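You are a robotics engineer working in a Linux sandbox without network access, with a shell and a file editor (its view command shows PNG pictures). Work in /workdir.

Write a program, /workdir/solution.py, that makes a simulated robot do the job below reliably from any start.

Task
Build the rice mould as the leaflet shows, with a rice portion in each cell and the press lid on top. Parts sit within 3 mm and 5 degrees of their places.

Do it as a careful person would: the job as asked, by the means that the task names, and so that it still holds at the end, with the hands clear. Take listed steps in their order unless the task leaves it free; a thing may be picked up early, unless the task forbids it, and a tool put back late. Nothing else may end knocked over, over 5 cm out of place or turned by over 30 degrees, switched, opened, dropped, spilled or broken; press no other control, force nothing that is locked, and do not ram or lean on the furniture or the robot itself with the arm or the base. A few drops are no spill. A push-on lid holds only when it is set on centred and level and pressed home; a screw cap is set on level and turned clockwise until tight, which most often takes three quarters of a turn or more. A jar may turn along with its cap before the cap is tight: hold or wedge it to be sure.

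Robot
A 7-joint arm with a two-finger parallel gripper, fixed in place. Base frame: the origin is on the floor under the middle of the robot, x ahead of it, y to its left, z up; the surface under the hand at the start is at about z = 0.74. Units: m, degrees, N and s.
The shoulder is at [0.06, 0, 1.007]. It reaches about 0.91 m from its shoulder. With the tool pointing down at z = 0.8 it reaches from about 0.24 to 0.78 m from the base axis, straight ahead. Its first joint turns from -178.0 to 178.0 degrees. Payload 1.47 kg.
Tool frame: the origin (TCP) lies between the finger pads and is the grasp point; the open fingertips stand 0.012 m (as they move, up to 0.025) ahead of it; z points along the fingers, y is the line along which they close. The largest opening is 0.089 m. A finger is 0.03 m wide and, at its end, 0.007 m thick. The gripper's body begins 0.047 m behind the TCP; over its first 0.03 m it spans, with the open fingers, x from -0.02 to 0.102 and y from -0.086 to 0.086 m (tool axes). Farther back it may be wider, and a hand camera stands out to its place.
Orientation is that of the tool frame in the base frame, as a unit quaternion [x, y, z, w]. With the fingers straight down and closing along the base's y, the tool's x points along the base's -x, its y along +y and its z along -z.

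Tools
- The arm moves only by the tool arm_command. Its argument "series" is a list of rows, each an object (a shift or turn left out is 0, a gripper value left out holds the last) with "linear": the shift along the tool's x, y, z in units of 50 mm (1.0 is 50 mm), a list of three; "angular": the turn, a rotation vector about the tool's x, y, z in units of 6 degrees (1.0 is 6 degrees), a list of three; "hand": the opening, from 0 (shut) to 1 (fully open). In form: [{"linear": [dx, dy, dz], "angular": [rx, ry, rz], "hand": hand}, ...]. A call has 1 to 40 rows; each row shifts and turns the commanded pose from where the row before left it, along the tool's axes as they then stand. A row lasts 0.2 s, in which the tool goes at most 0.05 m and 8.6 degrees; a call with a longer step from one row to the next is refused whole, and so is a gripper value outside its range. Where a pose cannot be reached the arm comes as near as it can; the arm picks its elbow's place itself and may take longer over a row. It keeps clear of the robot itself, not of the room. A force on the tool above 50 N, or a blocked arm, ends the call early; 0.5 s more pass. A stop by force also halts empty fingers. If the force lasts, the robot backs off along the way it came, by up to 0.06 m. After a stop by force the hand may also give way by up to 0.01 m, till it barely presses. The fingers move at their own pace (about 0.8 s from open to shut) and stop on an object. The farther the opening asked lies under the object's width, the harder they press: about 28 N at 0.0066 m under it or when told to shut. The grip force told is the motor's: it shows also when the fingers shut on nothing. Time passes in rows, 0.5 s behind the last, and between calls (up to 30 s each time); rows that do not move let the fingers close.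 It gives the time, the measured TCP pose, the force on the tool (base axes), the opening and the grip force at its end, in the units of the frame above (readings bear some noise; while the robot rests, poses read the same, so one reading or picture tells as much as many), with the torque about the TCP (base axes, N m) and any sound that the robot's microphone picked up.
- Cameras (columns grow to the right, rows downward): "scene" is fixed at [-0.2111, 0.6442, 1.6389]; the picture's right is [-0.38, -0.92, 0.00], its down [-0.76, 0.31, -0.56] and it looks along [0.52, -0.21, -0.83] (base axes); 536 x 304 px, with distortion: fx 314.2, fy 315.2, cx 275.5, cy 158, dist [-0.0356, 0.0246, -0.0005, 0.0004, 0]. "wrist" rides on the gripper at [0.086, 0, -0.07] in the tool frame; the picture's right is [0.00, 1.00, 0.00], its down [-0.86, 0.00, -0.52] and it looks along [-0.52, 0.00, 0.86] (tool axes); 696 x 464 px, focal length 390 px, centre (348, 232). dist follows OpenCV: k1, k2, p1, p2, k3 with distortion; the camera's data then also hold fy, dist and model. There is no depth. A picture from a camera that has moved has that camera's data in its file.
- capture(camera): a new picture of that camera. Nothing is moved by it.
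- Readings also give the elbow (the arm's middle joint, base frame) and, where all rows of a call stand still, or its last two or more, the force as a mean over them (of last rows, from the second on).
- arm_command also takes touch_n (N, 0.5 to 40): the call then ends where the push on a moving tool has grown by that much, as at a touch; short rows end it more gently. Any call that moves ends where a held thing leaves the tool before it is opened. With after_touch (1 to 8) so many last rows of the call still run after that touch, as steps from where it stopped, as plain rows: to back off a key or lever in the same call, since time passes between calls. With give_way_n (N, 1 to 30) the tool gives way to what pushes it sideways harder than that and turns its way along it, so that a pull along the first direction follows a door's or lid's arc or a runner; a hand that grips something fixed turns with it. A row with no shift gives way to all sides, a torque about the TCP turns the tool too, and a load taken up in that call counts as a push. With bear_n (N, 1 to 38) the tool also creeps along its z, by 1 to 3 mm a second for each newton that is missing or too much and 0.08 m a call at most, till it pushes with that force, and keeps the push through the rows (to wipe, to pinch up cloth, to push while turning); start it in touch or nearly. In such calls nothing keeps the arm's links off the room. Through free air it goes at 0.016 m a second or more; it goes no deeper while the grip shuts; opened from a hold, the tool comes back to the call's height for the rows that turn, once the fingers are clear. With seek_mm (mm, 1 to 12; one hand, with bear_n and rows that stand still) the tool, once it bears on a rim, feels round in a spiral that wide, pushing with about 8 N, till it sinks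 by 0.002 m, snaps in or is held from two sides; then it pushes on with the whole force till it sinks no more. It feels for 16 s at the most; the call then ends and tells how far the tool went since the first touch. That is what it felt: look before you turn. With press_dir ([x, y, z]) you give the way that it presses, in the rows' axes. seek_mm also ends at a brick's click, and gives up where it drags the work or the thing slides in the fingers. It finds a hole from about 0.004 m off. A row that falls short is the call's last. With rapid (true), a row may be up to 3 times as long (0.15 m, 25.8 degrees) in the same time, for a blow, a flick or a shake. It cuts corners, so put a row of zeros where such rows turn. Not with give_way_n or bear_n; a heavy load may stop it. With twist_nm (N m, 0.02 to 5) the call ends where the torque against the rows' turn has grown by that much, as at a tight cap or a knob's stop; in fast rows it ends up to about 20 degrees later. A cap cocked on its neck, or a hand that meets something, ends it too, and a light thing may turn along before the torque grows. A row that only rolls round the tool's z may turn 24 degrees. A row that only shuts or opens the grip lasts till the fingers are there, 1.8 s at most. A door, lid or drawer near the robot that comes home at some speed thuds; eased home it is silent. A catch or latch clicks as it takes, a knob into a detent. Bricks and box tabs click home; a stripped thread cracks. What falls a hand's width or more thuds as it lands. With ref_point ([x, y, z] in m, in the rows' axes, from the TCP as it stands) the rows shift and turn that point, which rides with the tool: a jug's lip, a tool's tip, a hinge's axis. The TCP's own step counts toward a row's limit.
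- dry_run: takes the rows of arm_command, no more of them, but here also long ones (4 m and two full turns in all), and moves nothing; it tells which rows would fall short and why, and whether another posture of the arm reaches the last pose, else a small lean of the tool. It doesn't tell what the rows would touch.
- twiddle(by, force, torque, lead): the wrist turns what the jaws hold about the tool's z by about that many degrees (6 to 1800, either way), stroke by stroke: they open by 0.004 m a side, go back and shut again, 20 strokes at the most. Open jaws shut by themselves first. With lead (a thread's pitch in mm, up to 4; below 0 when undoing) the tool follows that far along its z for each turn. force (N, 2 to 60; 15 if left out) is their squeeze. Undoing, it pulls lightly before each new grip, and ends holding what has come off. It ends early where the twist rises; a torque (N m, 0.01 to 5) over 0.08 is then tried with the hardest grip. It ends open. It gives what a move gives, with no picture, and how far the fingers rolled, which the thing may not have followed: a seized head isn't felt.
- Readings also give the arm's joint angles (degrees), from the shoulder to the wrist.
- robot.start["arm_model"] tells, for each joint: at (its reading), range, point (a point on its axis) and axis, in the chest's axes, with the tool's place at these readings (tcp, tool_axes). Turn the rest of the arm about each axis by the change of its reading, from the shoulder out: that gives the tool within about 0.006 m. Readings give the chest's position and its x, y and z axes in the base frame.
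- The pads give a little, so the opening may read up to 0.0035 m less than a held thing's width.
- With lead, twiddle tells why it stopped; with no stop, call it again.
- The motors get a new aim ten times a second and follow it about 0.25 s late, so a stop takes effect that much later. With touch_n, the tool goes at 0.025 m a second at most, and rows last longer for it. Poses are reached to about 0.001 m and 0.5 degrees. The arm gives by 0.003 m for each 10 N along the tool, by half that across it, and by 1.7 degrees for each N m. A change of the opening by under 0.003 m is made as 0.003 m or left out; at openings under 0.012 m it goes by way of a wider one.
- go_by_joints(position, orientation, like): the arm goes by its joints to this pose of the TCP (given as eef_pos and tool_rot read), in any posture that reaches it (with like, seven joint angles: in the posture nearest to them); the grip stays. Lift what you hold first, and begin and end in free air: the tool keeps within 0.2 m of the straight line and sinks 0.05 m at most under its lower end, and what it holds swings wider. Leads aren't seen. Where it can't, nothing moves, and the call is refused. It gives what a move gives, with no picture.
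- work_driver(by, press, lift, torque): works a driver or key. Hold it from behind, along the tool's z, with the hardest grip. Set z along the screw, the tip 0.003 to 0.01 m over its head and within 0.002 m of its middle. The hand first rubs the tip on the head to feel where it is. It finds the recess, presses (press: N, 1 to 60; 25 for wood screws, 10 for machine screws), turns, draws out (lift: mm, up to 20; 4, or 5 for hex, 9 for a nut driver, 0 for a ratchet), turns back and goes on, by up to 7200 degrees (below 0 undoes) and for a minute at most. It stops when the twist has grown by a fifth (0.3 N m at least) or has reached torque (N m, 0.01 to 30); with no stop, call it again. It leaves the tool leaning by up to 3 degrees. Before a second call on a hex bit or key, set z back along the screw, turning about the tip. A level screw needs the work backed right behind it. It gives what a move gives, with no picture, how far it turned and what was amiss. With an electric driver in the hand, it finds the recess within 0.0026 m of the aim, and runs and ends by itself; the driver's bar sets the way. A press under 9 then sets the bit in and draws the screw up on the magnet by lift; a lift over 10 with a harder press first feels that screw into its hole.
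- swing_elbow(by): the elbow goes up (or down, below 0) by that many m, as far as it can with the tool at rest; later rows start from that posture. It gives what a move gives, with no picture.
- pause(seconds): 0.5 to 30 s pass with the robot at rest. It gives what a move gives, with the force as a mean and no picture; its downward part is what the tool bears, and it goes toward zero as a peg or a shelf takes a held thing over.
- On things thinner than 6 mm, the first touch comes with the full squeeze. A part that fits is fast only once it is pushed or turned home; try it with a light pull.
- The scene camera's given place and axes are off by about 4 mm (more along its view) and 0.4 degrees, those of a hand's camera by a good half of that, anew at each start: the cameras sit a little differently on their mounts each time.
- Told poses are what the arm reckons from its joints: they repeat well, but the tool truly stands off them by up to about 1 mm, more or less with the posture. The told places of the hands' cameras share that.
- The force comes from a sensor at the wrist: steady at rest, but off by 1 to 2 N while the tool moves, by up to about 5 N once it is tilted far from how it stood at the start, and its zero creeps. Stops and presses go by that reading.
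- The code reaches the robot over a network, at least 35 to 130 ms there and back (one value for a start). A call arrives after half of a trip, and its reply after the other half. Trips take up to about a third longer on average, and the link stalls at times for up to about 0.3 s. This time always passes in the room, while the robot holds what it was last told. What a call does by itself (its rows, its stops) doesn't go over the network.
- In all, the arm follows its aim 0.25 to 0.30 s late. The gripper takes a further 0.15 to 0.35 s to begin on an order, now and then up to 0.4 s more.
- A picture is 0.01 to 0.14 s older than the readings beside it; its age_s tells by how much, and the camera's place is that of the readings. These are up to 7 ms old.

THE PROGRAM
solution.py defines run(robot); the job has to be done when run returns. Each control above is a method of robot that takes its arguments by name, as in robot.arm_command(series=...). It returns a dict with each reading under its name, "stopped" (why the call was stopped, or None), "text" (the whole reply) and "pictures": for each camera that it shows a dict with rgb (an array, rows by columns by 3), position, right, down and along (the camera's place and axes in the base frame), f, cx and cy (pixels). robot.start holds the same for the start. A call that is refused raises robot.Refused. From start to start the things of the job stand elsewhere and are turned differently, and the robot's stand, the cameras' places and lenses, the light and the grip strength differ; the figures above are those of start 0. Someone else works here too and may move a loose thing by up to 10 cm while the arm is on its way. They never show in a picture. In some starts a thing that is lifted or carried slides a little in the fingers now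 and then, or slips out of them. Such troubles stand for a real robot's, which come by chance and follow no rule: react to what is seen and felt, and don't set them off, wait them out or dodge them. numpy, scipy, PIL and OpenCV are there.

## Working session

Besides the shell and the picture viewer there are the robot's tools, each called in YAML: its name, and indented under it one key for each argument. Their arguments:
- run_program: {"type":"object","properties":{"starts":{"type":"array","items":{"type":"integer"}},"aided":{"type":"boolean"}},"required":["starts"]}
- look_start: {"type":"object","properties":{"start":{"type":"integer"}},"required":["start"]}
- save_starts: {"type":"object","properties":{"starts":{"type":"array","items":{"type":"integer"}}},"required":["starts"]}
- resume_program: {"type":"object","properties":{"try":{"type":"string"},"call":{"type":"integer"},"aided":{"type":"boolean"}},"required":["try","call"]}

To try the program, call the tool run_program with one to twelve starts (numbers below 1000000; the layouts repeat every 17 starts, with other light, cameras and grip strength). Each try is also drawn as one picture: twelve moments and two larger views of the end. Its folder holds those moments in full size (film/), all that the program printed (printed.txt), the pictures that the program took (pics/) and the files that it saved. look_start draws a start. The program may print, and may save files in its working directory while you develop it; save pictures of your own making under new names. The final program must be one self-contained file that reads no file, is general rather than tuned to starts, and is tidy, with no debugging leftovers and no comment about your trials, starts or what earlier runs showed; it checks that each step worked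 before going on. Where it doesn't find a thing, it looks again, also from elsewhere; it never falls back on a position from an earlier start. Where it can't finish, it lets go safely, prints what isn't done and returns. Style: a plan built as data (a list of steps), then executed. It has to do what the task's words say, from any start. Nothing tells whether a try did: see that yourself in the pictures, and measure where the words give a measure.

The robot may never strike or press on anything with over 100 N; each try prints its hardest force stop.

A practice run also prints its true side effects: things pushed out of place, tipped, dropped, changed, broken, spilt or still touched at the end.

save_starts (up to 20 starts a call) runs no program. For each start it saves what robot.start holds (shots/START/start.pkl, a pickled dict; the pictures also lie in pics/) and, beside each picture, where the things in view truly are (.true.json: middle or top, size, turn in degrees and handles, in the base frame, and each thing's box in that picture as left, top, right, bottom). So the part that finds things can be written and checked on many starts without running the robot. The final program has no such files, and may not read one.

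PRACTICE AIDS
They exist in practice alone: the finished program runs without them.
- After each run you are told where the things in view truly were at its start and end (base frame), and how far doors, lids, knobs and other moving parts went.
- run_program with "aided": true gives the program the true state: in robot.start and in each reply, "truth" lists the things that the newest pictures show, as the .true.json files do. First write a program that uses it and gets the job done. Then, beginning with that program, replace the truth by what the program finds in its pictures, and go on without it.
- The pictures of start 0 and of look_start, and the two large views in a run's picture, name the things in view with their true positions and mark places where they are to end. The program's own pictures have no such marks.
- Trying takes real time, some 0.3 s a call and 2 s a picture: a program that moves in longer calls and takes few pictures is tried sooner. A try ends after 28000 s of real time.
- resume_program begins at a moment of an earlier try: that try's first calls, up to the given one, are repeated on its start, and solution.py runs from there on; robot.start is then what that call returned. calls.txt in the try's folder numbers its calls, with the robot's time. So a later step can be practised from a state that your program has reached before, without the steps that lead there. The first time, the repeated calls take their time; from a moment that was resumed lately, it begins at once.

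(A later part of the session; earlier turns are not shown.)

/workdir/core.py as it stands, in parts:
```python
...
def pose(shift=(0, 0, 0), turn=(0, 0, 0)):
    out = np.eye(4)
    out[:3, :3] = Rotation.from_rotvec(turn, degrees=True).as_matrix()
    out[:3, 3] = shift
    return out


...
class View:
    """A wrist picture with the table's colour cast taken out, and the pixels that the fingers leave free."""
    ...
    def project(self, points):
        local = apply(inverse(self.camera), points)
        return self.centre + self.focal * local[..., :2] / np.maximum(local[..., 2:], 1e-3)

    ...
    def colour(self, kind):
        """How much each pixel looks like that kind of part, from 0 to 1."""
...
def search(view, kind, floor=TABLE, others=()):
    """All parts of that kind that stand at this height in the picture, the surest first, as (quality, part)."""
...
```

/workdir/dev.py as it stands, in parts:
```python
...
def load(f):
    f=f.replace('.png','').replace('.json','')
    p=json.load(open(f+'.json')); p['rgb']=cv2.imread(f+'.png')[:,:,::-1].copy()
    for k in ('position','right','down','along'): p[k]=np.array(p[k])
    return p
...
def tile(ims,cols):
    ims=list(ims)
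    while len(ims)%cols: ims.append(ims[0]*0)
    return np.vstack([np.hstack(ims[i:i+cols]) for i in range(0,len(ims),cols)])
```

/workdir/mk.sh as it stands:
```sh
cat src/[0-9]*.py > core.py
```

```bash
cd /workdir; cat src/70_take.py
```

```text
# ---------------------------------------------------------------- taking a part

# A way to grip a part. Its frame lies in the middle of the top of what is gripped, with the fingers shutting along y.
# Then come the width between the pads, how deep the fingertips may bite, how far along x the grip may be,
# the greatest pitch and roll of the hand, and the cost of choosing this way.
Grip = collections.namedtuple("Grip", "frame width bites offsets pitch roll cost")
# A chosen grasp: the tool's pose in the loose part's frame as the fingers shut, their opening before,
# the part as it is then held in the tool's frame, and the place that it is bound for.
Grasp = collections.namedtuple("Grasp", "grip approach opening held place")
CROSSWISE = level(0, 0, 0, 90)
GRIPS = {
    "wall": [Grip(pose(), 0.012, (0.033, 0.027, 0.021), (0, 0.02, -0.02, 0.04, -0.04, 0.07, -0.07, 0.10, -0.10), 30, 55, 0)],
    "divider": [Grip(pose(), 0.004, (0.025, 0.020, 0.016), (0, 0.01, -0.01), 30, 45, 0)],
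    "rice": [Grip(pose(), 0.033, (0.019,), (0,), 30, 5, 0), Grip(CROSSWISE, 0.051, (0.023, 0.019), (0,), 36, 5, 40)],
    "lid": [Grip(pose((0, 0, HANDLE[2])), 0.022, (0.024, 0.021, 0.018), (0, 0.025, -0.025), 30, 45, 0)],
    "flat wall": [Grip(pose(), 0.050, (0.010,), (0, 0.03, -0.03, 0.06, -0.06, 0.09, -0.09), 42, 10, 0)],
    "flat divider": [Grip(pose(), 0.040, (0.0035,), (0, 0.015, -0.015), 30, 0, 0),
                     Grip(CROSSWISE, 0.066, (0.0035, 0.007), (0, 0.008, -0.008, 0.015, -0.015), 42, 0, 5)],
}
SLACK = 0.015
RICE_SQUEEZE = 0.0025
GREATEST_LEAN = 57


def grasp_options(part, solids):
    """All grasps of a part that is read as one of these solids, the least slanted first.

    A hand that is rolled rolls the part along as it lifts, so the part is then held with no roll, but less deep.
    """
    options = [(grip.cost + 250 * abs(along) + 0.7 * abs(pitch) + abs(roll) + 700 * (grip.bites[0] - bite), solid, grip, along, pitch, roll, bite)
               for solid in solids for grip in GRIPS[solid.kind] for along, bite in itertools.product(grip.offsets, grip.bites)
               for pitch in range(-grip.pitch, grip.pitch + 1, 6) for roll in range(-grip.roll, grip.roll + 1, 5)]
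    for _, solid, grip, along, pitch, roll, bite in sorted(options, key=lambda option: option[0]):
        (cos_roll, cos_pitch), (sin_roll, sin_pitch) = np.cos(np.radians([roll, pitch])), np.sin(np.radians([roll, pitch]))
        frame = solid.frame @ grip.frame
        kept = bite * cos_roll - grip.width * abs(sin_roll)
        if kept < 0.003 or frame[2, :3] @ (sin_pitch, -sin_roll * cos_pitch, cos_roll * cos_pitch) < np.cos(np.radians(GREATEST_LEAN)):
            continue
        side, span = np.copysign(0.5, roll), grip.width * cos_roll + bite * abs(sin_roll)
        tips = fingertip(grip.width) * cos_pitch + 0.015 * abs(sin_pitch)
        slant = pose(turn=(0, pitch, 0)) @ DOWN
        tool = frame @ pose((along, -side * grip.width, -bite), (roll, 0, 0)) @ pose((0, side * span, tips)) @ slant
        hold = grip.frame @ pose((along, 0, tips - kept)) @ slant
        OPT[:] = [solid.kind, along, pitch, roll, bite, grip.width]  #dev
        yield [Grasp(grip, inverse(part.frame) @ tool @ turn, span + SLACK, Part(solid.kind, inverse(hold @ turn)), None)
               for turn in (np.eye(4), HALF_TURN)]


def choose_grasp(bench, part, solids, places, but=None):
    """The best grasp that is in reach and clear of all else, both here and at one of the places. None if there is none."""
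    joints, obstacles = bench.joints, bench.obstacles(but or part)
    own = part.boxes()[:1] if part.kind == "lid" else []

    def is_free(tool, opening, more=()):
        hand = hand_boxes(tool, opening) + joints.wrist_boxes(tool)
        return lowest(hand) > TABLE + 0.001 and clear_of(hand, obstacles + list(more), 0.001)

    for pair in grasp_options(part, solids):
        choices = []
        for grasp in pair:
            tool = part.frame @ grasp.approach
            overlooks = (inverse(grasp.held.frame) @ MOUNT)[2, 3] > (0.04 if grasp.held.kind in ("wall", "lid") else 0.02)
            if not (overlooks and joints.near_enough(tool) and clear_of(hand_boxes(pose(), 0)[-1:], grasp.held.boxes(), 0.006)
                    and is_free(tool, grasp.opening, own) and is_free(tool @ pose((0, 0, -0.06)), FULL_OPENING)):
                continue
            for place, frame in places:
                there = frame @ inverse(grasp.held.frame)
                if is_free(raised(there, 0.03 if part.kind == "rice" else 0.004), grasp.grip.width + SLACK):
                    choices.append((joints.strain(tool, there), grasp._replace(place=place)))
        strain, grasp = min(choices, key=lambda choice: choice[0], default=(np.inf, None))
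        if np.isfinite(strain):
            note("grasp", OPT[0].replace(" ", "_"), "r %.3f" % joints.radius(part.frame[:3, 3]), *OPT[1:])  #dev
            return grasp
    return None


def confirm(bench, view, part):
    """Fit a loose part afresh in a close picture. False if it is not there."""
    old, others = part.frame, bench.standing(but=part)
    if part.kind == "rice":
        seen = [other for _, other in bench.findings(view, "rice")]
        bench.loose += [other for other in seen if all(gap(other.frame, known.frame) > 0.025 for known in bench.spare("rice"))]
        for other in seen:
            turn = wrap(yaw_of(other.frame) - yaw_of(old), 180)
            if gap(other.frame, old) < 0.015 and abs(turn) < 25:
                part.frame = level(*other.frame[:3, 3], yaw_of(old) + turn)
                note("  confirm rice", show(inverse(old) @ part.frame), true_off(bench, part))  #dev
                return True
        return False
    if part.kind != "divider":
        quality = fit([view], part, others, reach=0.006 if part.name == "divider" else 0.012)
        note("  confirm %.2f" % quality, ends_match(view, part), show(inverse(old) @ part.frame), true_off(bench, part))  #dev
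        return quality > (0.55 if ends_match(view, part) else 0.8)
    quality = fit([view], part, others, 0.008, (0, 0.01, 0, 4.0, 0, 2.0), (1, 3))
    slide = divider_slide(view, part, ends=(-1,), spread=(0.02, 0.0001))
    note("  confirm %.2f" % quality, slide, show(inverse(old) @ part.frame), true_off(bench, Part("divider", part.frame @ pose(slide if slide is not None else (0, 0, 0)))))  #dev
    if quality < 0.55 or slide is None:
        return False
    part.frame = part.frame @ pose(slide)
    foot = (0, 0, -SIZE["divider"][2])
    shift = (apply(part.frame, foot) - apply(old, foot)) * (1, 1, 0)
    for rack in bench.spare("rack"):
        if rack.covers(old[:3, 3]):
            for other in [rack] + [other for other in bench.spare("divider") if other is not part and not other.flat]:
                other.frame = pose(shift) @ other.frame
    return True


def holds(bench):
    """Whether the fingers stand as they should on the part that was taken."""
    reading = bench.arm.reading
    return abs(reading["grip_width"] - bench.grasp.grip.width) < 0.0035 and reading["grasp_force"] > 1.0


def take(bench, part, grasp):
    """Look at the part from close by, grip it and lift it."""
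    arm = bench.arm
    backs = ((0.06, 0, -0.09), (0.02, 0, -0.12), (-0.02, 0, -0.15)) if part.name in ("wall", "lid") else ((0, 0, -0.06), (0, 0, -0.09))
    lookouts = [part.frame @ grasp.approach @ pose(back) for back in backs]
    bench.fly(min(lookouts, key=lambda tool: bench.joints.posture(tool) is None), opening=FULL_OPENING)
    if not confirm(bench, arm.look(), part):
        dump(bench, part.name)  #dev
        bench.look_again(part.name, part.frame[:3, 3])
        raise Trouble(f"the {part.name} is not where it was")
    tool = part.frame @ grasp.approach
    before = tool @ pose((0, 0, -0.04))
    bench.go(before, opening=grasp.opening, rest=2)
    arm.rest()
    if arm.move(before, tool, step=0.005, touch_n=3 if part.name == "rice" else 5):
        bench.go(before)
        bench.look_again(part.name, part.frame[:3, 3])
        raise Trouble(f"the fingers met something on their way to the {part.name}")
    arm.grip(grasp.grip.width - RICE_SQUEEZE if part.name == "rice" else 0)
    note("  grip", arm.opening, arm.reading["grasp_force"], arm.reading["wrist_force"], show(inverse(tool) @ arm.tool))  #dev
    bench.loose.remove(part)
    bench.held, bench.grasp, bench.taken_at, bench.tries_in_hand = copy.copy(grasp.held), grasp, tool, 0
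    bench.go(raised(tool, 0.03))
    if not holds(bench):
        raise Trouble(f"the {part.name} is not in the fingers")


def let_go(bench):
    """Open the fingers a little, draw them back and open them wide."""
    arm = bench.arm
    arm.grip(bench.grasp.grip.width + (0.007 if bench.held.kind == "rice" else SLACK))
    bench.held = None
    bench.go(raised(arm.goal, 0.05))
    bench.go(arm.goal, opening=FULL_OPENING, rest=4)


def set_down(bench, tool):
    """Lower the held part until it touches, with the tool at about that pose, and leave it there."""
    bench.fly(raised(tool, 0.025))
    bench.arm.move(raised(tool, -0.004), step=0.002, touch_n=3)
    part, = bench.carried(bench.arm.tool)
    let_go(bench)
    return part


def put_back(bench):
    """Free the hand: a wall is stood on the middle of the base, any other part where it was taken."""
    if bench.held.kind == "wall":
        frames = [bench.base.frame @ level(0, 0, SIZE["wall"][2], turn) for turn in (0, 180)]
        frame = min(frames, key=lambda frame: bench.joints.strain(frame @ inverse(bench.held.frame)))
        set_down(bench, frame @ inverse(bench.held.frame))
        bench.loose.append(Part("wall", frame))
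    else:
        part = set_down(bench, bench.taken_at)
        bench.look_again(part.name, part.frame[:3, 3])


def ledges(bench, part):
    """Places where a flat part can lie with a long edge standing out over the side of something, as (that thing, pose on it)."""
    out = []
    for ledge in [bench.base] * (bench.missing("wall") > 0) + bench.spare("rack") + bench.spare("lid"):
        others = [box for other in bench.standing(but=part) for box in other.boxes()[other is ledge:]]
        for turn in (0, 90, 180, 270):
            length, width = SIZE[ledge.kind][:2][::-1 if turn % 180 else 1]
            for along in (0, -0.07, 0.07) if length > 0.2 and part.name == "divider" else (0,):
                on_it = level(0, 0, 0, turn) @ pose((along, width / 2 - 0.005, SIZE[part.kind][2]))
                if clear_of(Part(part.kind, ledge.frame @ on_it).boxes(), others, 0.004):
                    out.append((ledge, on_it))

    def awkwardness(item):
        frame = item[0].frame @ item[1]
        return abs(wrap(yaw_of(frame) - 90 - bench.joints.bearing(frame[:3, 3]))) + 40 * (item[0].kind == "lid")

    return sorted(out, key=awkwardness)


def lay_on_ledge(bench, part, places):
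    """Move a flat part to where a finger can get under it. Returns the part there, or None if there is no way."""
    for ledge, on_it in ledges(bench, part):
        laid = Part(part.kind, ledge.frame @ on_it)
        if not choose_grasp(bench, laid, laid.uprights()[:1], places, but=part):
            continue
        grasp = choose_grasp(bench, part, [part], [(on_it @ turn, laid.frame @ turn) for turn in (np.eye(4), HALF_TURN)])
        if grasp:
            note("  ledge", ledge.kind, show(on_it))  #dev
            take(bench, part, grasp)
            bench.fly(raised(ledge.frame @ grasp.place @ inverse(bench.held.frame), 0.09))
            view, seen = bench.arm.look(), Part(ledge.kind, ledge.frame)
            if fit([view], seen, bench.carried(view.tool) + [p for p in bench.standing(but=ledge) if p is not ledge], reach=0.008) > 0.6:
                note("  ledge moved", show(inverse(ledge.frame) @ seen.frame))  #dev
                ledge.frame = seen.frame
            if not holds(bench):
                raise Trouble(f"the {part.name} has left the fingers")
            set_down(bench, ledge.frame @ grasp.place @ inverse(bench.held.frame))
            bench.loose.append(Part(part.kind, ledge.frame @ on_it))
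            return bench.loose[-1]
    return None


def fetch(bench, name, indices):
    """Take a loose part of that name for one of these places: the nearest that can be had."""
    if not bench.spare(name):
        bench.look_again(name, (bench.spare("rack") + [bench.base])[0].frame[:3, 3] if name == "divider" else None)
    turns = (0,) if name == "wall" else (0, 180)
    places = [(index, bench.place(name, index) @ level(0, 0, 0, turn)) for index in indices for turn in turns]
    # A fallen wall needs the empty base to lie on, and a fallen divider the empty rack.
    for part in sorted(bench.spare(name), key=lambda part: (part.flat != (name == "wall"), bench.joints.radius(part.frame[:3, 3]))):
        grasp = choose_grasp(bench, part, part.uprights(), places)
        if part.flat and not grasp:
            part = lay_on_ledge(bench, part, places)
            grasp = part and choose_grasp(bench, part, part.uprights(), places)
        if grasp:
            return take(bench, part, grasp)
    for part in bench.spare(name)[:1]:
        bench.look_again(name, part.frame[:3, 3])
    raise Trouble(f"no {name} can be found and taken")
OPT = []  #dev
```

```bash
cd /workdir; cat src/80_steps.py; cat x_drop.py; cat replay.py; cat dev.py; cat tr.sh
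```

```text
# ---------------------------------------------------------------- putting a part in

# Where the hand stops to look on its way in: ahead of, beside and above its place.
STATIONS = {"wall": ((0.07, 0, 0.07), (0, 0, 0.02)), "divider": ((0, 0, 0.055),), "rice": ((0, 0, 0.06),), "lid": ((0, 0.13, 0.08),)}
# How deep each part goes into its fit, and the play of the lid's pads along and across the mould.
ENTRY = {"wall": GROOVE_DEPTH, "divider": SIZE["divider"][2], "lid": LID_PADS}
LID_PLAY = (0.0056, 0.016)


def hold_in(view, held, grip):
    """The true pose of a held part, which may have slid in the fingers. None if it is not made out."""
    if held.kind == "rice":
        length, width, height = SIZE["rice"]
        span, rounding = (length, 0.01) if grip.width == width else (width, 0.015)
        middle = held.frame @ grip.frame @ pose(-Z * height / 2)
        slide = slide_of(view, "rice", middle, (span / 2, height / 2), rounding, (1,), (0.005, 0.0005))
        return None if slide is None or abs(slide[0]) > 0.012 else held.frame @ pose(apply(grip.frame, slide))
    if held.kind == "divider":
        slide = divider_slide(view, held, ends=(1, -1), spread=(0.005, 0.005))
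        if slide is None:
            return None
        held.frame = held.frame @ pose(slide)
        return held.frame if fit([view], held, (), 0, (0, 0.001, 0, 0.1, 0, 0.5)) > 0.4 else None
    if held.kind == "wall":
        turns, spread, search = (np.eye(4), HALF_TURN), (0.005, 0.001, 0.004, 0.1, 4.0, 0.5), (0, 2, 4)
        best, frame = 0.55, None
    else:
        # The lid's edges may not show against the base; it then goes by its grasp and by touch.
        turns, spread, search = (np.eye(4),), (0, 0.0002, 0.004, 0.1, 4.0, 0.3), (2, 4)
        best, frame = 0.7, held.frame
    for slide in np.arange(0, grip.bites[0] + 0.002, 0.008):
        for turn in turns:
            part = Part(held.kind, raised(held.frame @ turn, -slide))
            quality = fit([view], part, (), 0.008, spread, search) - 3 * slide
            if quality > best:
                best, frame = quality, part.frame
        if best > 0.8:
            break
    note("  hold quality %.2f" % best)  #dev
    return frame


def check_hold(bench, view):
    name = bench.held.kind
    note("  inhand", bench.arm.opening, bench.arm.reading["grasp_force"], true_off(bench, bench.carried(view.tool)[0]))  #dev
    if not holds(bench):
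        raise Trouble(f"the {name} has left the fingers")
    frame = hold_in(view, *bench.carried(view.tool), bench.grasp.grip)
    if frame is None:
        raise Trouble(f"the {name} does not sit in the fingers as it should")
    note("  held", show(inverse(view.tool @ bench.held.frame) @ frame), true_off(bench, Part(name, frame)))  #dev
    bench.held.frame = inverse(view.tool) @ frame


def tool_for(bench, index):
    """The tool pose that brings the held part to its place, the easier way round."""
    kind = bench.held.kind
    tools = [bench.place(kind, index) @ level(0, 0, 0, turn) @ inverse(bench.held.frame) for turn in (0, 180)[:1 + (kind != "wall")]]
    return min(tools, key=bench.joints.strain)


def feel(bench, *targets, **options):
    """Move the held part until it touches something. Returns whether it did."""
    stopped = bench.arm.move(*targets, **options)
    if not holds(bench):
        raise Trouble(f"the {bench.held.kind} has left the fingers")
    return bool(stopped)


def seat(bench, tool):
    """Lower the held part into its fit, feeling round for it if it stands on the rim. Returns whether it went in."""
    arm, entry = bench.arm, ENTRY[bench.held.kind]
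    feel(bench, raised(tool, entry + 0.004), step=0.005, touch_n=3)
    for size in (0, 0.0015, 0.003):
        if size:
            ring = ((0, 1), (0, -1), (1, -1), (1, 1), (-1, 1), (-1, -1), (0, 0))
            way = level(0, 0, 0, yaw_of(tool))[:3, :2]
            feel(bench, *[pose(size * way @ corner) @ arm.goal for corner in ring], step=0.0008, bear_n=4,
                 press_dir=(-arm.goal[2, :3]).tolist())
            feel(bench, raised(tool, arm.goal[2, 3] - tool[2, 3] + 0.001))
        feel(bench, raised(tool, -0.005), step=0.002, touch_n=3)
        note("  seat", size, show(inverse(tool) @ arm.tool), arm.reading["wrist_force"], arm.reading["ft_torque"])  #dev
        if arm.tool[2, 3] < tool[2, 3] + min(0.4 * entry, 0.006):
            return True
    return False


def centre_lid(bench):
    """The lid's pads have play in the cells: feel for both ends of it, along and across, and stop in the middle."""
    arm = bench.arm
    middle = raised(arm.goal, 0.002)
    for axis, play in zip(bench.base.frame[:3, :2].T, LID_PLAY):
        ends = []
        for sign in (1, -1):
            feel(bench, middle, step=0.002, rest=2)
            if feel(bench, pose(sign * (play + 0.003) * axis) @ middle, step=0.0007, touch_n=2.5):
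                ends.append((arm.tool - middle)[:3, 3] @ axis)
        note("  centre", np.round(ends, 4))  #dev
        if len(ends) == 2 and abs(ends[0] - ends[1] - play) < 0.004:
            middle = pose(np.mean(ends) * axis) @ middle
    feel(bench, middle, step=0.002, rest=2)
    feel(bench, raised(middle, -0.006), step=0.001, touch_n=2)


def put(bench):
    """Bring the held part to its place and let go of it."""
    arm, kind, index = bench.arm, bench.held.kind, bench.grasp.place
    for ahead, aside, height in STATIONS[kind]:
        tool = tool_for(bench, index)
        bench.fly(pose(level(0, 0, 0, yaw_of(tool))[:3, :3] @ (ahead, aside, height)) @ tool)
        view = arm.look()
        check_hold(bench, view)
        bench.follow_base(view)
        if bench.walls_lean():
            raise Trouble("a wall leans in its groove")
    tool = tool_for(bench, index)
    if np.linalg.norm(turn_of(inverse(arm.goal) @ tool)) > 25:
        raise Trouble(f"the {kind} has to come in the other way round")
    if kind == "rice":
        tool = raised(tool, MOULD_TOP + 0.002 - lowest(finger_boxes(tool, bench.grasp.grip.width)))
        bench.go(raised(tool, 0.022))
        if feel(bench, tool, step=0.004, touch_n=2) and arm.tool[2, 3] > tool[2, 3] + 0.004:
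            raise Trouble("the rice portion does not go in")
    elif kind == "lid":
        bench.go(raised(tool, 0.08))
        seat(bench, tool)
        centre_lid(bench)
    elif not seat(bench, tool):
        bench.go(raised(arm.goal, ENTRY[kind] + 0.01))
        raise Trouble(f"the {kind} does not go in")
    let_go(bench)


def verify(bench, kind, index):
    """Look at the place of a part that has left the hand, and note it as built in if it sits there."""
    if kind == "lid":
        sides = [bench.base.frame @ level(0, 0, 0, turn) @ pose((0.03, 0, 0.2)) @ DOWN for turn in (90, -90)]
        bench.fly(min(sides, key=bench.joints.strain))
    view = bench.arm.look()
    if kind in ("divider", "rice"):
        bench.track(view)
    place, others = bench.place(kind, index), bench.standing()
    part = Part(kind, place)
    if kind == "rice":
        ridge = view.project(apply(place, [(x, y, -0.003) for x in (-0.012, 0, 0.012) for y in (-0.005, 0, 0.005)]))
        seen = view.sample(view.colour(kind), ridge).mean() > 0.6
        note("  check rice", view.sample(view.colour(kind), ridge).mean())  #dev
    elif kind == "divider":
        quality = fit([view], part, others, 0.003, (0, 0.002, 0, 0, 0, 2.0), (1,))
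        slide = divider_slide(view, part, ends=(-1,), spread=(0.0001, 0.02))
        seen = quality > 0.6 and slide is not None
        part.frame = part.frame @ pose(slide if seen else (0, 0, 0))
        note("  check %.2f" % quality, show(inverse(place) @ part.frame))  #dev
    else:
        quality = fit([view], part, (), 0.012, (0.01, 0.01, 0.005, 0.2, 2.0, 3.0), (0, 1, 2))
        seen = quality > 0.6
        note("  check %.2f" % quality, show(inverse(place) @ part.frame))  #dev
    off = inverse(place) @ part.frame
    note("  placed", true_off(bench, Part(kind, bench.base.frame @ place_of(kind, index))))  #dev
    if seen and np.abs(off[:3, 3]).max() < 0.0045 and np.linalg.norm(turn_of(off)) < 3:
        bench.built[kind, index] = place_of(kind, index)
        return
    if seen:
        bench.loose.append(part)
    else:
        bench.look_again(kind, place[:3, 3])
    raise Trouble(f"the {kind} does not sit in its place")


def right_walls(bench):
    """Pinch each wall by its top, so that one that leans in its groove stands upright again."""
    arm = bench.arm
    for index in (0, 1):
        place = bench.base.frame @ place_of("wall", index)
        tool = min((place @ level(0, 0, fingertip(0.012) - 0.006, turn) @ DOWN for turn in (0, 180)), key=bench.joints.strain)
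        bench.fly(raised(tool, 0.015), opening=0.03)
        if not arm.move(tool, step=0.003, touch_n=3):
            arm.grip(SIZE["wall"][1] + 0.001)
            arm.grip(0.03)
        bench.built["wall", index] = place_of("wall", index)
    bench.go(raised(arm.goal, 0.05), opening=FULL_OPENING)
    bench.follow_base(arm.look())


def true_off(bench, part):  #dev
    truth = bench.arm.truth  #dev
    if not truth:  #dev
        return ""  #dev
    truth = truth["things"] if isinstance(truth, dict) else truth  #dev
    mid = apply(part.frame, (0, 0, 0.004 if part.kind == "lid" else -SIZE[part.kind][2] / 2))  #dev
    c = [t for t in truth if part.name in t["name"] and "rack" not in t["name"]]  #dev
    if not c:  #dev
        return "T none"  #dev
    t = min(c, key=lambda t: np.linalg.norm(t["centre"] - mid))  #dev
    d = (t["centre"] - mid) @ part.frame[:3, :3] * 1000  #dev
    return "T(%.1f %.1f %.1f yaw %.0f tilt %.0f)" % (*d, wrap(t["yaw"] + 90 * (part.name in ("rice", "divider")) - yaw_of(part.frame), 180), t["tilt"])  #dev
def dump(bench, kind):  #dev
    truth = bench.arm.truth or []  #dev
    truth = truth["things"] if isinstance(truth, dict) else truth  #dev
    note("  TRUTH", [(t["name"][-4:], t["centre"], t["yaw"], t["tilt"]) for t in truth if kind in t["name"]])  #dev


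# ---------------------------------------------------------------- the plan

def measure_base(bench):
    """Find the base and use it to measure how the wrist camera sits."""
    found = bench.survey({"base": 1})
    if not found:
        raise Trouble("the base is not to be seen")
    bench.arm.correction = calibrate(bench.look_round(found[0].frame[:3, 3], ROUND_THE_BASE), found[0])
    note("cal", show(bench.arm.correction), show(found[0].frame))  #dev
    bench.base = found[0]


def find_parts(bench):
    bench.restock({"wall": 2, "rack": 1, "rice": 3, "lid": 1})
    bench.loose += [divider for rack in bench.spare("rack") for divider in dividers_in(rack)]


def after_slip(bench):
    """The fingers have lost their part: see where it has gone. It may even have dropped into its place."""
    (part,), place = bench.carried(bench.arm.tool), bench.grasp.place
    note("LOST", part.kind, show(part.frame))  #dev
    bench.held = None
    bench.go(raised(bench.arm.goal, 0.03), opening=FULL_OPENING, rest=4)
    if not part.flat and gap(part.frame, bench.place(part.kind, place)) < 0.01:
        return verify(bench, part.kind, place)
    bench.look_again(part.name, part.frame[:3, 3])
    dump(bench, part.name)  #dev


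def build(bench, name, indices, count):
    """Build in parts of that name, at these places, until so many of them sit there."""
    if bench.held and not holds(bench):
        after_slip(bench)
    if bench.held and (bench.tries_in_hand >= 2 or bench.held.flat or bench.walls_lean()):
        put_back(bench)
    if bench.walls_lean():
        right_walls(bench)
    free = [index for index in indices if (name, index) not in bench.built]
    if len(indices) - len(free) < count:
        if not bench.held:
            fetch(bench, name, free)
        bench.tries_in_hand += 1
        put(bench)
        verify(bench, name, bench.grasp.place)


def clear_hand(bench):
    """Lay down what is still held and lift the open hand clear."""
    if bench.held and holds(bench):
        put_back(bench)
    bench.held = None
    bench.go(raised(bench.above(bench.arm.goal), 0.02), opening=FULL_OPENING)


PLAN = ([("find the base", measure_base, ()), ("find the parts", find_parts, ())]
        + [(f"wall {count}", build, ("wall", (0, 1), count)) for count in (1, 2)]
        + [(f"divider {index + 1}", build, ("divider", (index,), 1)) for index in (0, 5, 2, 3, 1, 4)]
        + [(f"rice portion {index + 1}", build, ("rice", (index,), 1)) for index in range(5)]
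        + [("press lid", build, ("lid", (0,), 1))])


def attempt(robot, bench, name, step, arguments, tries):
    """Run a step until it works. Returns whether it did."""
    for _ in range(tries):
        try:
            step(bench, *arguments)
            return True
        except (Trouble, robot.Refused) as trouble:
            print(f"{name}: {trouble}")
            note("TROUBLE", str(trouble)[:70])  #dev
    return False


def run(robot):
    bench = Bench(robot)
    for number, (name, step, arguments) in enumerate(PLAN):
        note("==", name)  #dev
        if not attempt(robot, bench, name, step, arguments, tries=7):
            print("Not done:", ", ".join(name for name, _, _ in PLAN[number:]))
            break
    attempt(robot, bench, "clear the hand", clear_hand, (), tries=3)
    print("END" + " " * 3000)  #dev

DROPS = {"divider": [0, 1, 0, 0, 1, 0, 0, 0]}
_put = put
def put(bench):
    kind = bench.held.kind
    rng = np.random.default_rng(int(abs(bench.arm.correction[0, 3]) * 1e7) + len(DROPS.get(kind, ())))
    if DROPS.get(kind) and DROPS[kind].pop(0):
        there, here = bench.above(tool_for(bench, bench.grasp.place)), bench.above(bench.arm.goal)
        t = rng.uniform(0.05, 0.8)
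        tool = pose((there - here)[:3, 3] * t) @ here @ pose(turn=(rng.uniform(-6, 6), 0, rng.uniform(-25, 25)))
        bench.fly(tool)
        bench.arm.grip(0.04 + bench.grasp.grip.width)
        note("DROPPED", kind, round(t, 2))
        raise Trouble("dropped")
    _put(bench)
PLAN = PLAN[:10]
import re,glob,numpy as np,core as C,dev
def events(d,pat):
    txt=open(d+'/printed.txt').read()
    m=re.search(r'cal \[(.*?)\]',txt)
    if not m: return
    v=np.array(m.group(1).replace('|','').split(),float); cor=C.pose(v[:3]/1000,v[3:])
    calls=[l.split() for l in open(d+'/calls.txt')]
    caps=[float(c[1]) for c in calls if c[3]=='capture']
    pics=sorted(glob.glob(d+'/pics/*_wrist.png'))[1:]
    lines=txt.splitlines(); grasp=None
    for k,l in enumerate(lines):
        if ' grasp ' in l: grasp=l.split()[2:]
        if re.search(pat,l):
            t=float(l.split()[0]); i=min(range(len(caps)),key=lambda i:abs(caps[i]-t))
            yield l,pics[i],cor,grasp
def T(l):
    m=re.search(r'T\((\S+) (\S+) (\S+) yaw (\S+) tilt (\S+)\)',l); return np.array(m.groups(),float) if m else None
import json,cv2,numpy as np,glob
def load(f):
    f=f.replace('.png','').replace('.json','')
    p=json.load(open(f+'.json')); p['rgb']=cv2.imread(f+'.png')[:,:,::-1].copy()
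    for k in ('position','right','down','along'): p[k]=np.array(p[k])
    return p
def proj(p,X):
    d=X-p['position']; z=d@p['along']
    return np.stack([p['cx']+p['f']*(d@p['right'])/z,p['cy']+p['f']*(d@p['down'])/z],-1)
def rect(p,c,yaw,z,xr,yr,res):
    a=np.radians(yaw); u=np.array([np.cos(a),np.sin(a),0]); v=np.array([-np.sin(a),np.cos(a),0])
    xs=np.arange(xr[0],xr[1],res); ys=np.arange(yr[1],yr[0],-res)
    X=np.array([c[0],c[1],z])+xs[None,:,None]*u+ys[:,None,None]*v
    uv=proj(p,X).astype(np.float32)
    im=cv2.remap(p['rgb'][:,:,::-1].copy(),uv[...,0],uv[...,1],cv2.INTER_CUBIC)
    for x in np.arange(np.ceil(xr[0]*100),xr[1]*100):
        i=int(round((x/100-xr[0])/res)); cv2.line(im,(i,0),(i,6),(0,255,255)); 
        if x%2==0: cv2.putText(im,str(int(x*10)),(i-8,18),0,0.35,(0,255,255))
    for y in np.arange(np.ceil(yr[0]*100),yr[1]*100):
        j=int(round((yr[1]-y/100)/res)); cv2.line(im,(0,j),(6,j),(0,255,255)); cv2.putText(im,str(int(y*10)),(8,j+4),0,0.35,(0,255,255))
    return im
def draw(view,parts,others=(),sc=1.0,win=1.5):
    import core as C
    im=np.clip(view.rgb[:,:,::-1],0,255).astype(np.uint8).copy(); im[~view.free]=im[~view.free]//2+np.array([60,0,0],np.uint8)
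    im=cv2.resize(im,None,fx=sc,fy=sc,interpolation=cv2.INTER_CUBIC)
    for p in parts:
        if p.kind not in C.EDGES:
            for q in view.project(C.box_corners(*p.boxes()[0])): cv2.circle(im,tuple(((q+.5)*sc-.5).round().astype(int)),2,(255,0,255),-1)
            continue
        s=C.Scan(view,p,[o for o in others if o is not p],0)
        if len(s.points)<4: continue
        t=s.matching(); o=t*0; uv=view.project(C.apply(p.frame,s.points['at']))
        for q,oo,tt in zip(uv,o,t):
            cv2.circle(im,tuple(((q+.5)*sc-.5).round().astype(int)),1,(0,255,0) if tt>.5 and abs(oo)<1.2 else (0,0,255),-1)
    return im
def tile(ims,cols):
    ims=list(ims)
    while len(ims)%cols: ims.append(ims[0]*0)
    return np.vstack([np.hstack(ims[i:i+cols]) for i in range(0,len(ims),cols)])
for d in runs/$1_start*; do echo "--- $d"; grep -E "TROUBLE|LOST|REFUSED|STOPPED|Not done|stray|ledge|in rack|SOUND|Error|flat" $d/printed.txt | cut -c1-190 | head -${2:-14}; done
```

```bash
cd /workdir; sh tr.sh 019 30; ls runs/019_start51/pics | head -5; ls runs/019_start51
```

```text
--- runs/019_start51
 147.5 TROUBLE dropped
 147.5 LOST divider [239.12 502.50 876.22 | -2.25 5.78 -157.39]
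 164.9   in rack 4 of 5
 180.4   stray 0.94 0.32 [219.54 443.48 773.47 | -39.87 -53.56 -39.52] lean 65
 320.3 TROUBLE dropped
 320.3 LOST divider [293.81 400.87 875.91 | 1.46 -3.08 -159.57]
 337.7   in rack 1 of 3
 337.7   stray 1.00 0.03 [320.57 383.23 773.37 | 101.93 8.40 146.38] lean 70
 354.3   stray 1.00 0.25 [318.51 385.54 768.21 | -17.63 54.97 30.57] lean 57
 370.5   stray 0.94 0.42 [223.51 443.60 771.30 | -66.80 39.07 111.73] lean 64
 430.1   in rack 0 of 2
 430.1   stray 0.93 0.31 [225.41 445.66 771.51 | -68.53 37.96 108.87] lean 65
 446.7   stray 1.00 0.24 [319.04 384.81 767.83 | -70.86 -21.34 -131.04] lean 57
 463.0   stray 0.94 0.40 [221.14 442.34 772.51 | -33.10 -57.95 -47.06] lean 65
 525.6 TROUBLE the divider is not where it was
 541.5   in rack 0 of 2
 556.9   stray 0.93 0.41 [224.63 445.31 772.01 | -69.01 39.06 109.86] lean 66
 586.0   in rack 0 of 2
 586.0   stray 0.94 0.30 [224.40 445.12 771.76 | -68.99 38.21 108.73] lean 66
 602.3   stray 1.00 0.25 [319.12 384.90 767.71 | -70.57 -20.58 -131.08] lean 56
 618.1   stray 0.94 0.27 [222.08 443.01 771.40 | -67.90 41.58 112.43] lean 65
 681.7 TROUBLE the divider is not where it was
 697.6   in rack 0 of 2
 713.0   stray 0.94 0.41 [224.27 444.98 772.08 | -69.13 39.12 110.20] lean 66
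 740.7   in rack 0 of 2
 740.7   stray 0.93 0.30 [224.43 445.35 771.83 | -33.13 -59.36 -48.30] lean 66
 756.9   stray 1.00 0.25 [318.95 384.57 767.80 | -16.26 55.26 31.20] lean 57
 773.1   stray 0.94 0.42 [224.18 444.53 771.94 | -32.39 -58.30 -48.13] lean 64
 773.1 TROUBLE the divider is not where it was
 800.2   in rack 0 of 2
--- runs/019_start53
 143.0 TROUBLE dropped
 143.0 LOST divider [523.95 208.40 876.38 | -0.48 -2.55 155.72]
 159.6   in rack 4 of 5
 174.2   stray 0.91 0.23 [484.44 166.15 771.64 | -37.90 -58.53 -68.93] lean 65
 303.6 TROUBLE dropped
 303.6 LOST divider [535.25 123.76 876.18 | 0.90 8.26 179.46]
 319.7   in rack 1 of 3
 393.9   stray 0.97 0.11 [515.73 159.98 767.89 | 0.82 105.87 -125.04] lean 80
 446.1   in rack 0 of 2
 525.4   stray 0.97 0.12 [515.82 160.07 767.37 | 1.49 106.90 -124.73] lean 80
 533.6 TROUBLE no divider can be found and taken
 547.9   in rack 0 of 2
 627.5   stray 0.97 0.10 [516.02 159.85 767.41 | 80.89 -0.80 16.79] lean 81
 635.6 TROUBLE no divider can be found and taken
 651.4   in rack 0 of 2
 678.7   stray 1.00 0.14 [521.86 164.67 766.05 | 77.90 12.95 12.59] lean 79
 731.6   stray 1.00 0.22 [553.13 180.42 768.38 | 67.93 -18.29 153.07] lean 49
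 739.8 TROUBLE no divider can be found and taken
 754.2   in rack 0 of 2
 830.3   stray 0.97 0.10 [515.83 160.01 768.58 | -0.60 105.05 -124.23] lean 79
 838.4 TROUBLE no divider can be found and taken
 852.7   in rack 0 of 2
 930.7   stray 0.97 0.11 [515.60 160.56 767.97 | -0.44 106.43 -123.64] lean 80
 939.6 TROUBLE no divider can be found and taken
 955.3   in rack 0 of 2
1028.8   stray 0.97 0.11 [515.67 160.11 768.13 | 80.39 -0.49 17.37] lean 80
1037.6 TROUBLE no divider can be found and taken
1051.8   in rack 0 of 2
1128.8   stray 0.97 0.10 [515.65 160.05 768.07 | 1.08 106.49 -124.24] lean 80
1136.8 TROUBLE no divider can be found and taken
--- runs/019_start54
 147.5 TROUBLE dropped
 147.5 LOST divider [562.99 61.96 876.60 | -1.02 7.66 169.27]
 164.2   in rack 4 of 5
 164.2   stray 0.99 0.28 [595.73 45.39 771.90 | 6.46 57.10 -36.69] lean 56
 180.0   stray 0.98 0.18 [600.06 51.44 772.31 | 6.92 63.18 -15.30] lean 63
 307.6 TROUBLE dropped
 307.6 LOST divider [467.65 322.94 876.51 | 0.17 -2.21 -168.96]
 324.6   in rack 1 of 3
 324.6   stray 0.98 0.97 [481.25 324.01 781.93 | -11.64 120.86 -121.98] lean 89
 398.6   in rack 0 of 1
 415.9   stray 0.98 0.13 [600.39 52.28 770.97 | 91.01 -6.97 143.50] lean 65
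 475.4 TROUBLE no divider can be found and taken
 489.9   in rack 0 of 1
 507.7   stray 0.98 0.19 [599.63 51.21 771.31 | 88.52 -8.78 142.34] lean 64
 565.0 TROUBLE no divider can be found and taken
 580.4   in rack 0 of 1
 598.5   stray 0.98 0.17 [599.27 50.20 771.56 | 6.50 63.04 -15.66] lean 63
 653.7 TROUBLE no divider can be found and taken
 668.3   in rack 0 of 1
 686.0   stray 0.97 0.13 [599.39 52.16 771.06 | 5.15 64.94 -11.26] lean 65
 743.9 TROUBLE no divider can be found and taken
 758.5   in rack 0 of 1
 776.5   stray 0.98 0.17 [599.62 50.84 771.90 | 7.43 62.18 -14.86] lean 62
 832.5 TROUBLE no divider can be found and taken
 848.9   in rack 0 of 1
 866.3   stray 0.98 0.17 [599.40 50.24 771.25 | 7.03 62.85 -15.56] lean 63
 916.8 SWING REFUSED
 925.3 TROUBLE no divider can be found and taken
 940.4   in rack 0 of 1
 957.6   stray 0.98 0.17 [599.70 51.64 771.56 | 88.78 -8.32 142.27] lean 64
--- runs/019_start57
 168.1 TROUBLE dropped
 168.1 LOST divider [477.91 207.57 875.65 | -2.14 -6.00 128.77]
 185.3   in rack 4 of 5
 199.9   stray 0.94 0.26 [416.01 233.36 770.85 | -63.47 -32.87 -111.33] lean 59
 269.3 TROUBLE the divider is not in the fingers
 269.3 LOST divider [535.94 336.60 821.65 | 0.00 0.15 142.55]
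 287.6   in rack 4 of 5
 302.2   stray 0.93 0.25 [415.79 234.34 771.85 | -65.47 -33.08 -109.97] lean 61
 440.9 TROUBLE dropped
 440.9 LOST divider [535.18 158.59 875.86 | -0.66 -3.14 163.53]
 458.2   in rack 1 of 3
 458.2   stray 0.93 0.29 [532.15 144.18 773.57 | -43.87 59.25 64.41] lean 69
 473.8   stray 0.94 0.27 [412.36 235.75 770.70 | -28.75 53.59 49.46] lean 59
 489.1   stray 0.94 0.29 [529.92 142.35 772.12 | -41.23 55.09 65.70] lean 65
 592.2   in rack 0 of 2
 606.7   stray 0.93 0.26 [416.36 234.16 771.42 | -65.39 -33.10 -110.57] lean 61
 627.4   stray 0.94 0.29 [530.51 141.72 771.69 | -41.40 54.19 65.34] lean 64
 682.0 TROUBLE no divider can be found and taken
 696.5   in rack 0 of 2
 711.5   stray 0.93 0.25 [416.30 234.10 772.12 | -65.35 -33.38 -110.55] lean 61
 731.8   stray 0.94 0.29 [530.14 141.90 771.60 | -58.12 -44.60 -93.55] lean 64
 785.6 TROUBLE no divider can be found and taken
 800.8   in rack 0 of 2
 816.2   stray 0.94 0.25 [416.10 234.18 771.29 | -29.31 56.05 50.21] lean 61
 838.2   stray 0.94 0.29 [530.81 141.83 771.46 | -41.74 54.24 65.24] lean 64
 892.8 TROUBLE no divider can be found and taken
 908.8   in rack 0 of 2
 923.3   stray 0.93 0.26 [416.19 234.05 770.39 | -64.89 -32.32 -110.12] lean 60
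 945.5   stray 0.94 0.30 [530.00 142.18 771.65 | -58.50 -43.31 -93.11] lean 64
 991.6 SWING REFUSED
000_scene.json
000_scene.png
000_wrist.json
000_wrist.png
003_wrist.json
calls.txt
film
film.png
pics
printed.txt
solution.py
```

```bash
cd /workdir; cat > t_stray.py <<'E'
import re,glob,sys,numpy as np,cv2,core as C,dev
def strays(d):
    txt=open(d+'/printed.txt').read()
    m=re.search(r'cal \[(.*?)\]',txt)
    v=np.array(m.group(1).replace('|','').split(),float); cor=C.pose(v[:3]/1000,v[3:])
    calls=[l.split() for l in open(d+'/calls.txt')]
    caps=[float(c[1]) for c in calls if c[3]=='capture']
    pics=sorted(glob.glob(d+'/pics/*_wrist.png'))[1:]
    for l in txt.splitlines():
        if ' stray ' in l:
            t=float(l.split()[0]); i=min(range(len(caps)),key=lambda i:abs(caps[i]-t))
            if i<len(pics):
                near=np.array(re.search(r'\[(.*?)\|',l).group(1).split(),float)/1000
                yield l,[C.View(dev.load(p),cor,0.0888) for p in pics[i-2:i+1]],near
if __name__=='__main__':
    ims=[]
    for d,ks in (('51',(0,2)),('53',(0,1)),('54',(0,)),('57',(0,))):
        ev=list(zip(range(4),strays('runs/019_start'+d)))
        for k in ks:
            l,views,near=ev[k][1]; print(l)
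            for v in views:
                u=v.project(near).round().astype(int); im=np.clip(v.rgb[:,:,::-1],0,255).astype(np.uint8)
                m=cv2.cvtColor((v.colour('divider')*255).astype(np.uint8),cv2.COLOR_GRAY2BGR)
                for a in (im,m):
                    a=cv2.copyMakeBorder(a,200,200,200,200,cv2.BORDER_CONSTANT)
                    ims.append(a[u[1]+100:u[1]+300,u[0]+100:u[0]+300])
    cv2.imwrite('o.png',dev.tile(ims,6))
E
sh mk.sh; OMP_NUM_THREADS=1 python3 t_stray.py
```

```text
 180.4   stray 0.94 0.32 [219.54 443.48 773.47 | -39.87 -53.56 -39.52] lean 65
 354.3   stray 1.00 0.25 [318.51 385.54 768.21 | -17.63 54.97 30.57] lean 57
 174.2   stray 0.91 0.23 [484.44 166.15 771.64 | -37.90 -58.53 -68.93] lean 65
 393.9   stray 0.97 0.11 [515.73 159.98 767.89 | 0.82 105.87 -125.04] lean 80
 164.2   stray 0.99 0.28 [595.73 45.39 771.90 | 6.46 57.10 -36.69] lean 56
 199.9   stray 0.94 0.26 [416.01 233.36 770.85 | -63.47 -32.87 -111.33] lean 59
```

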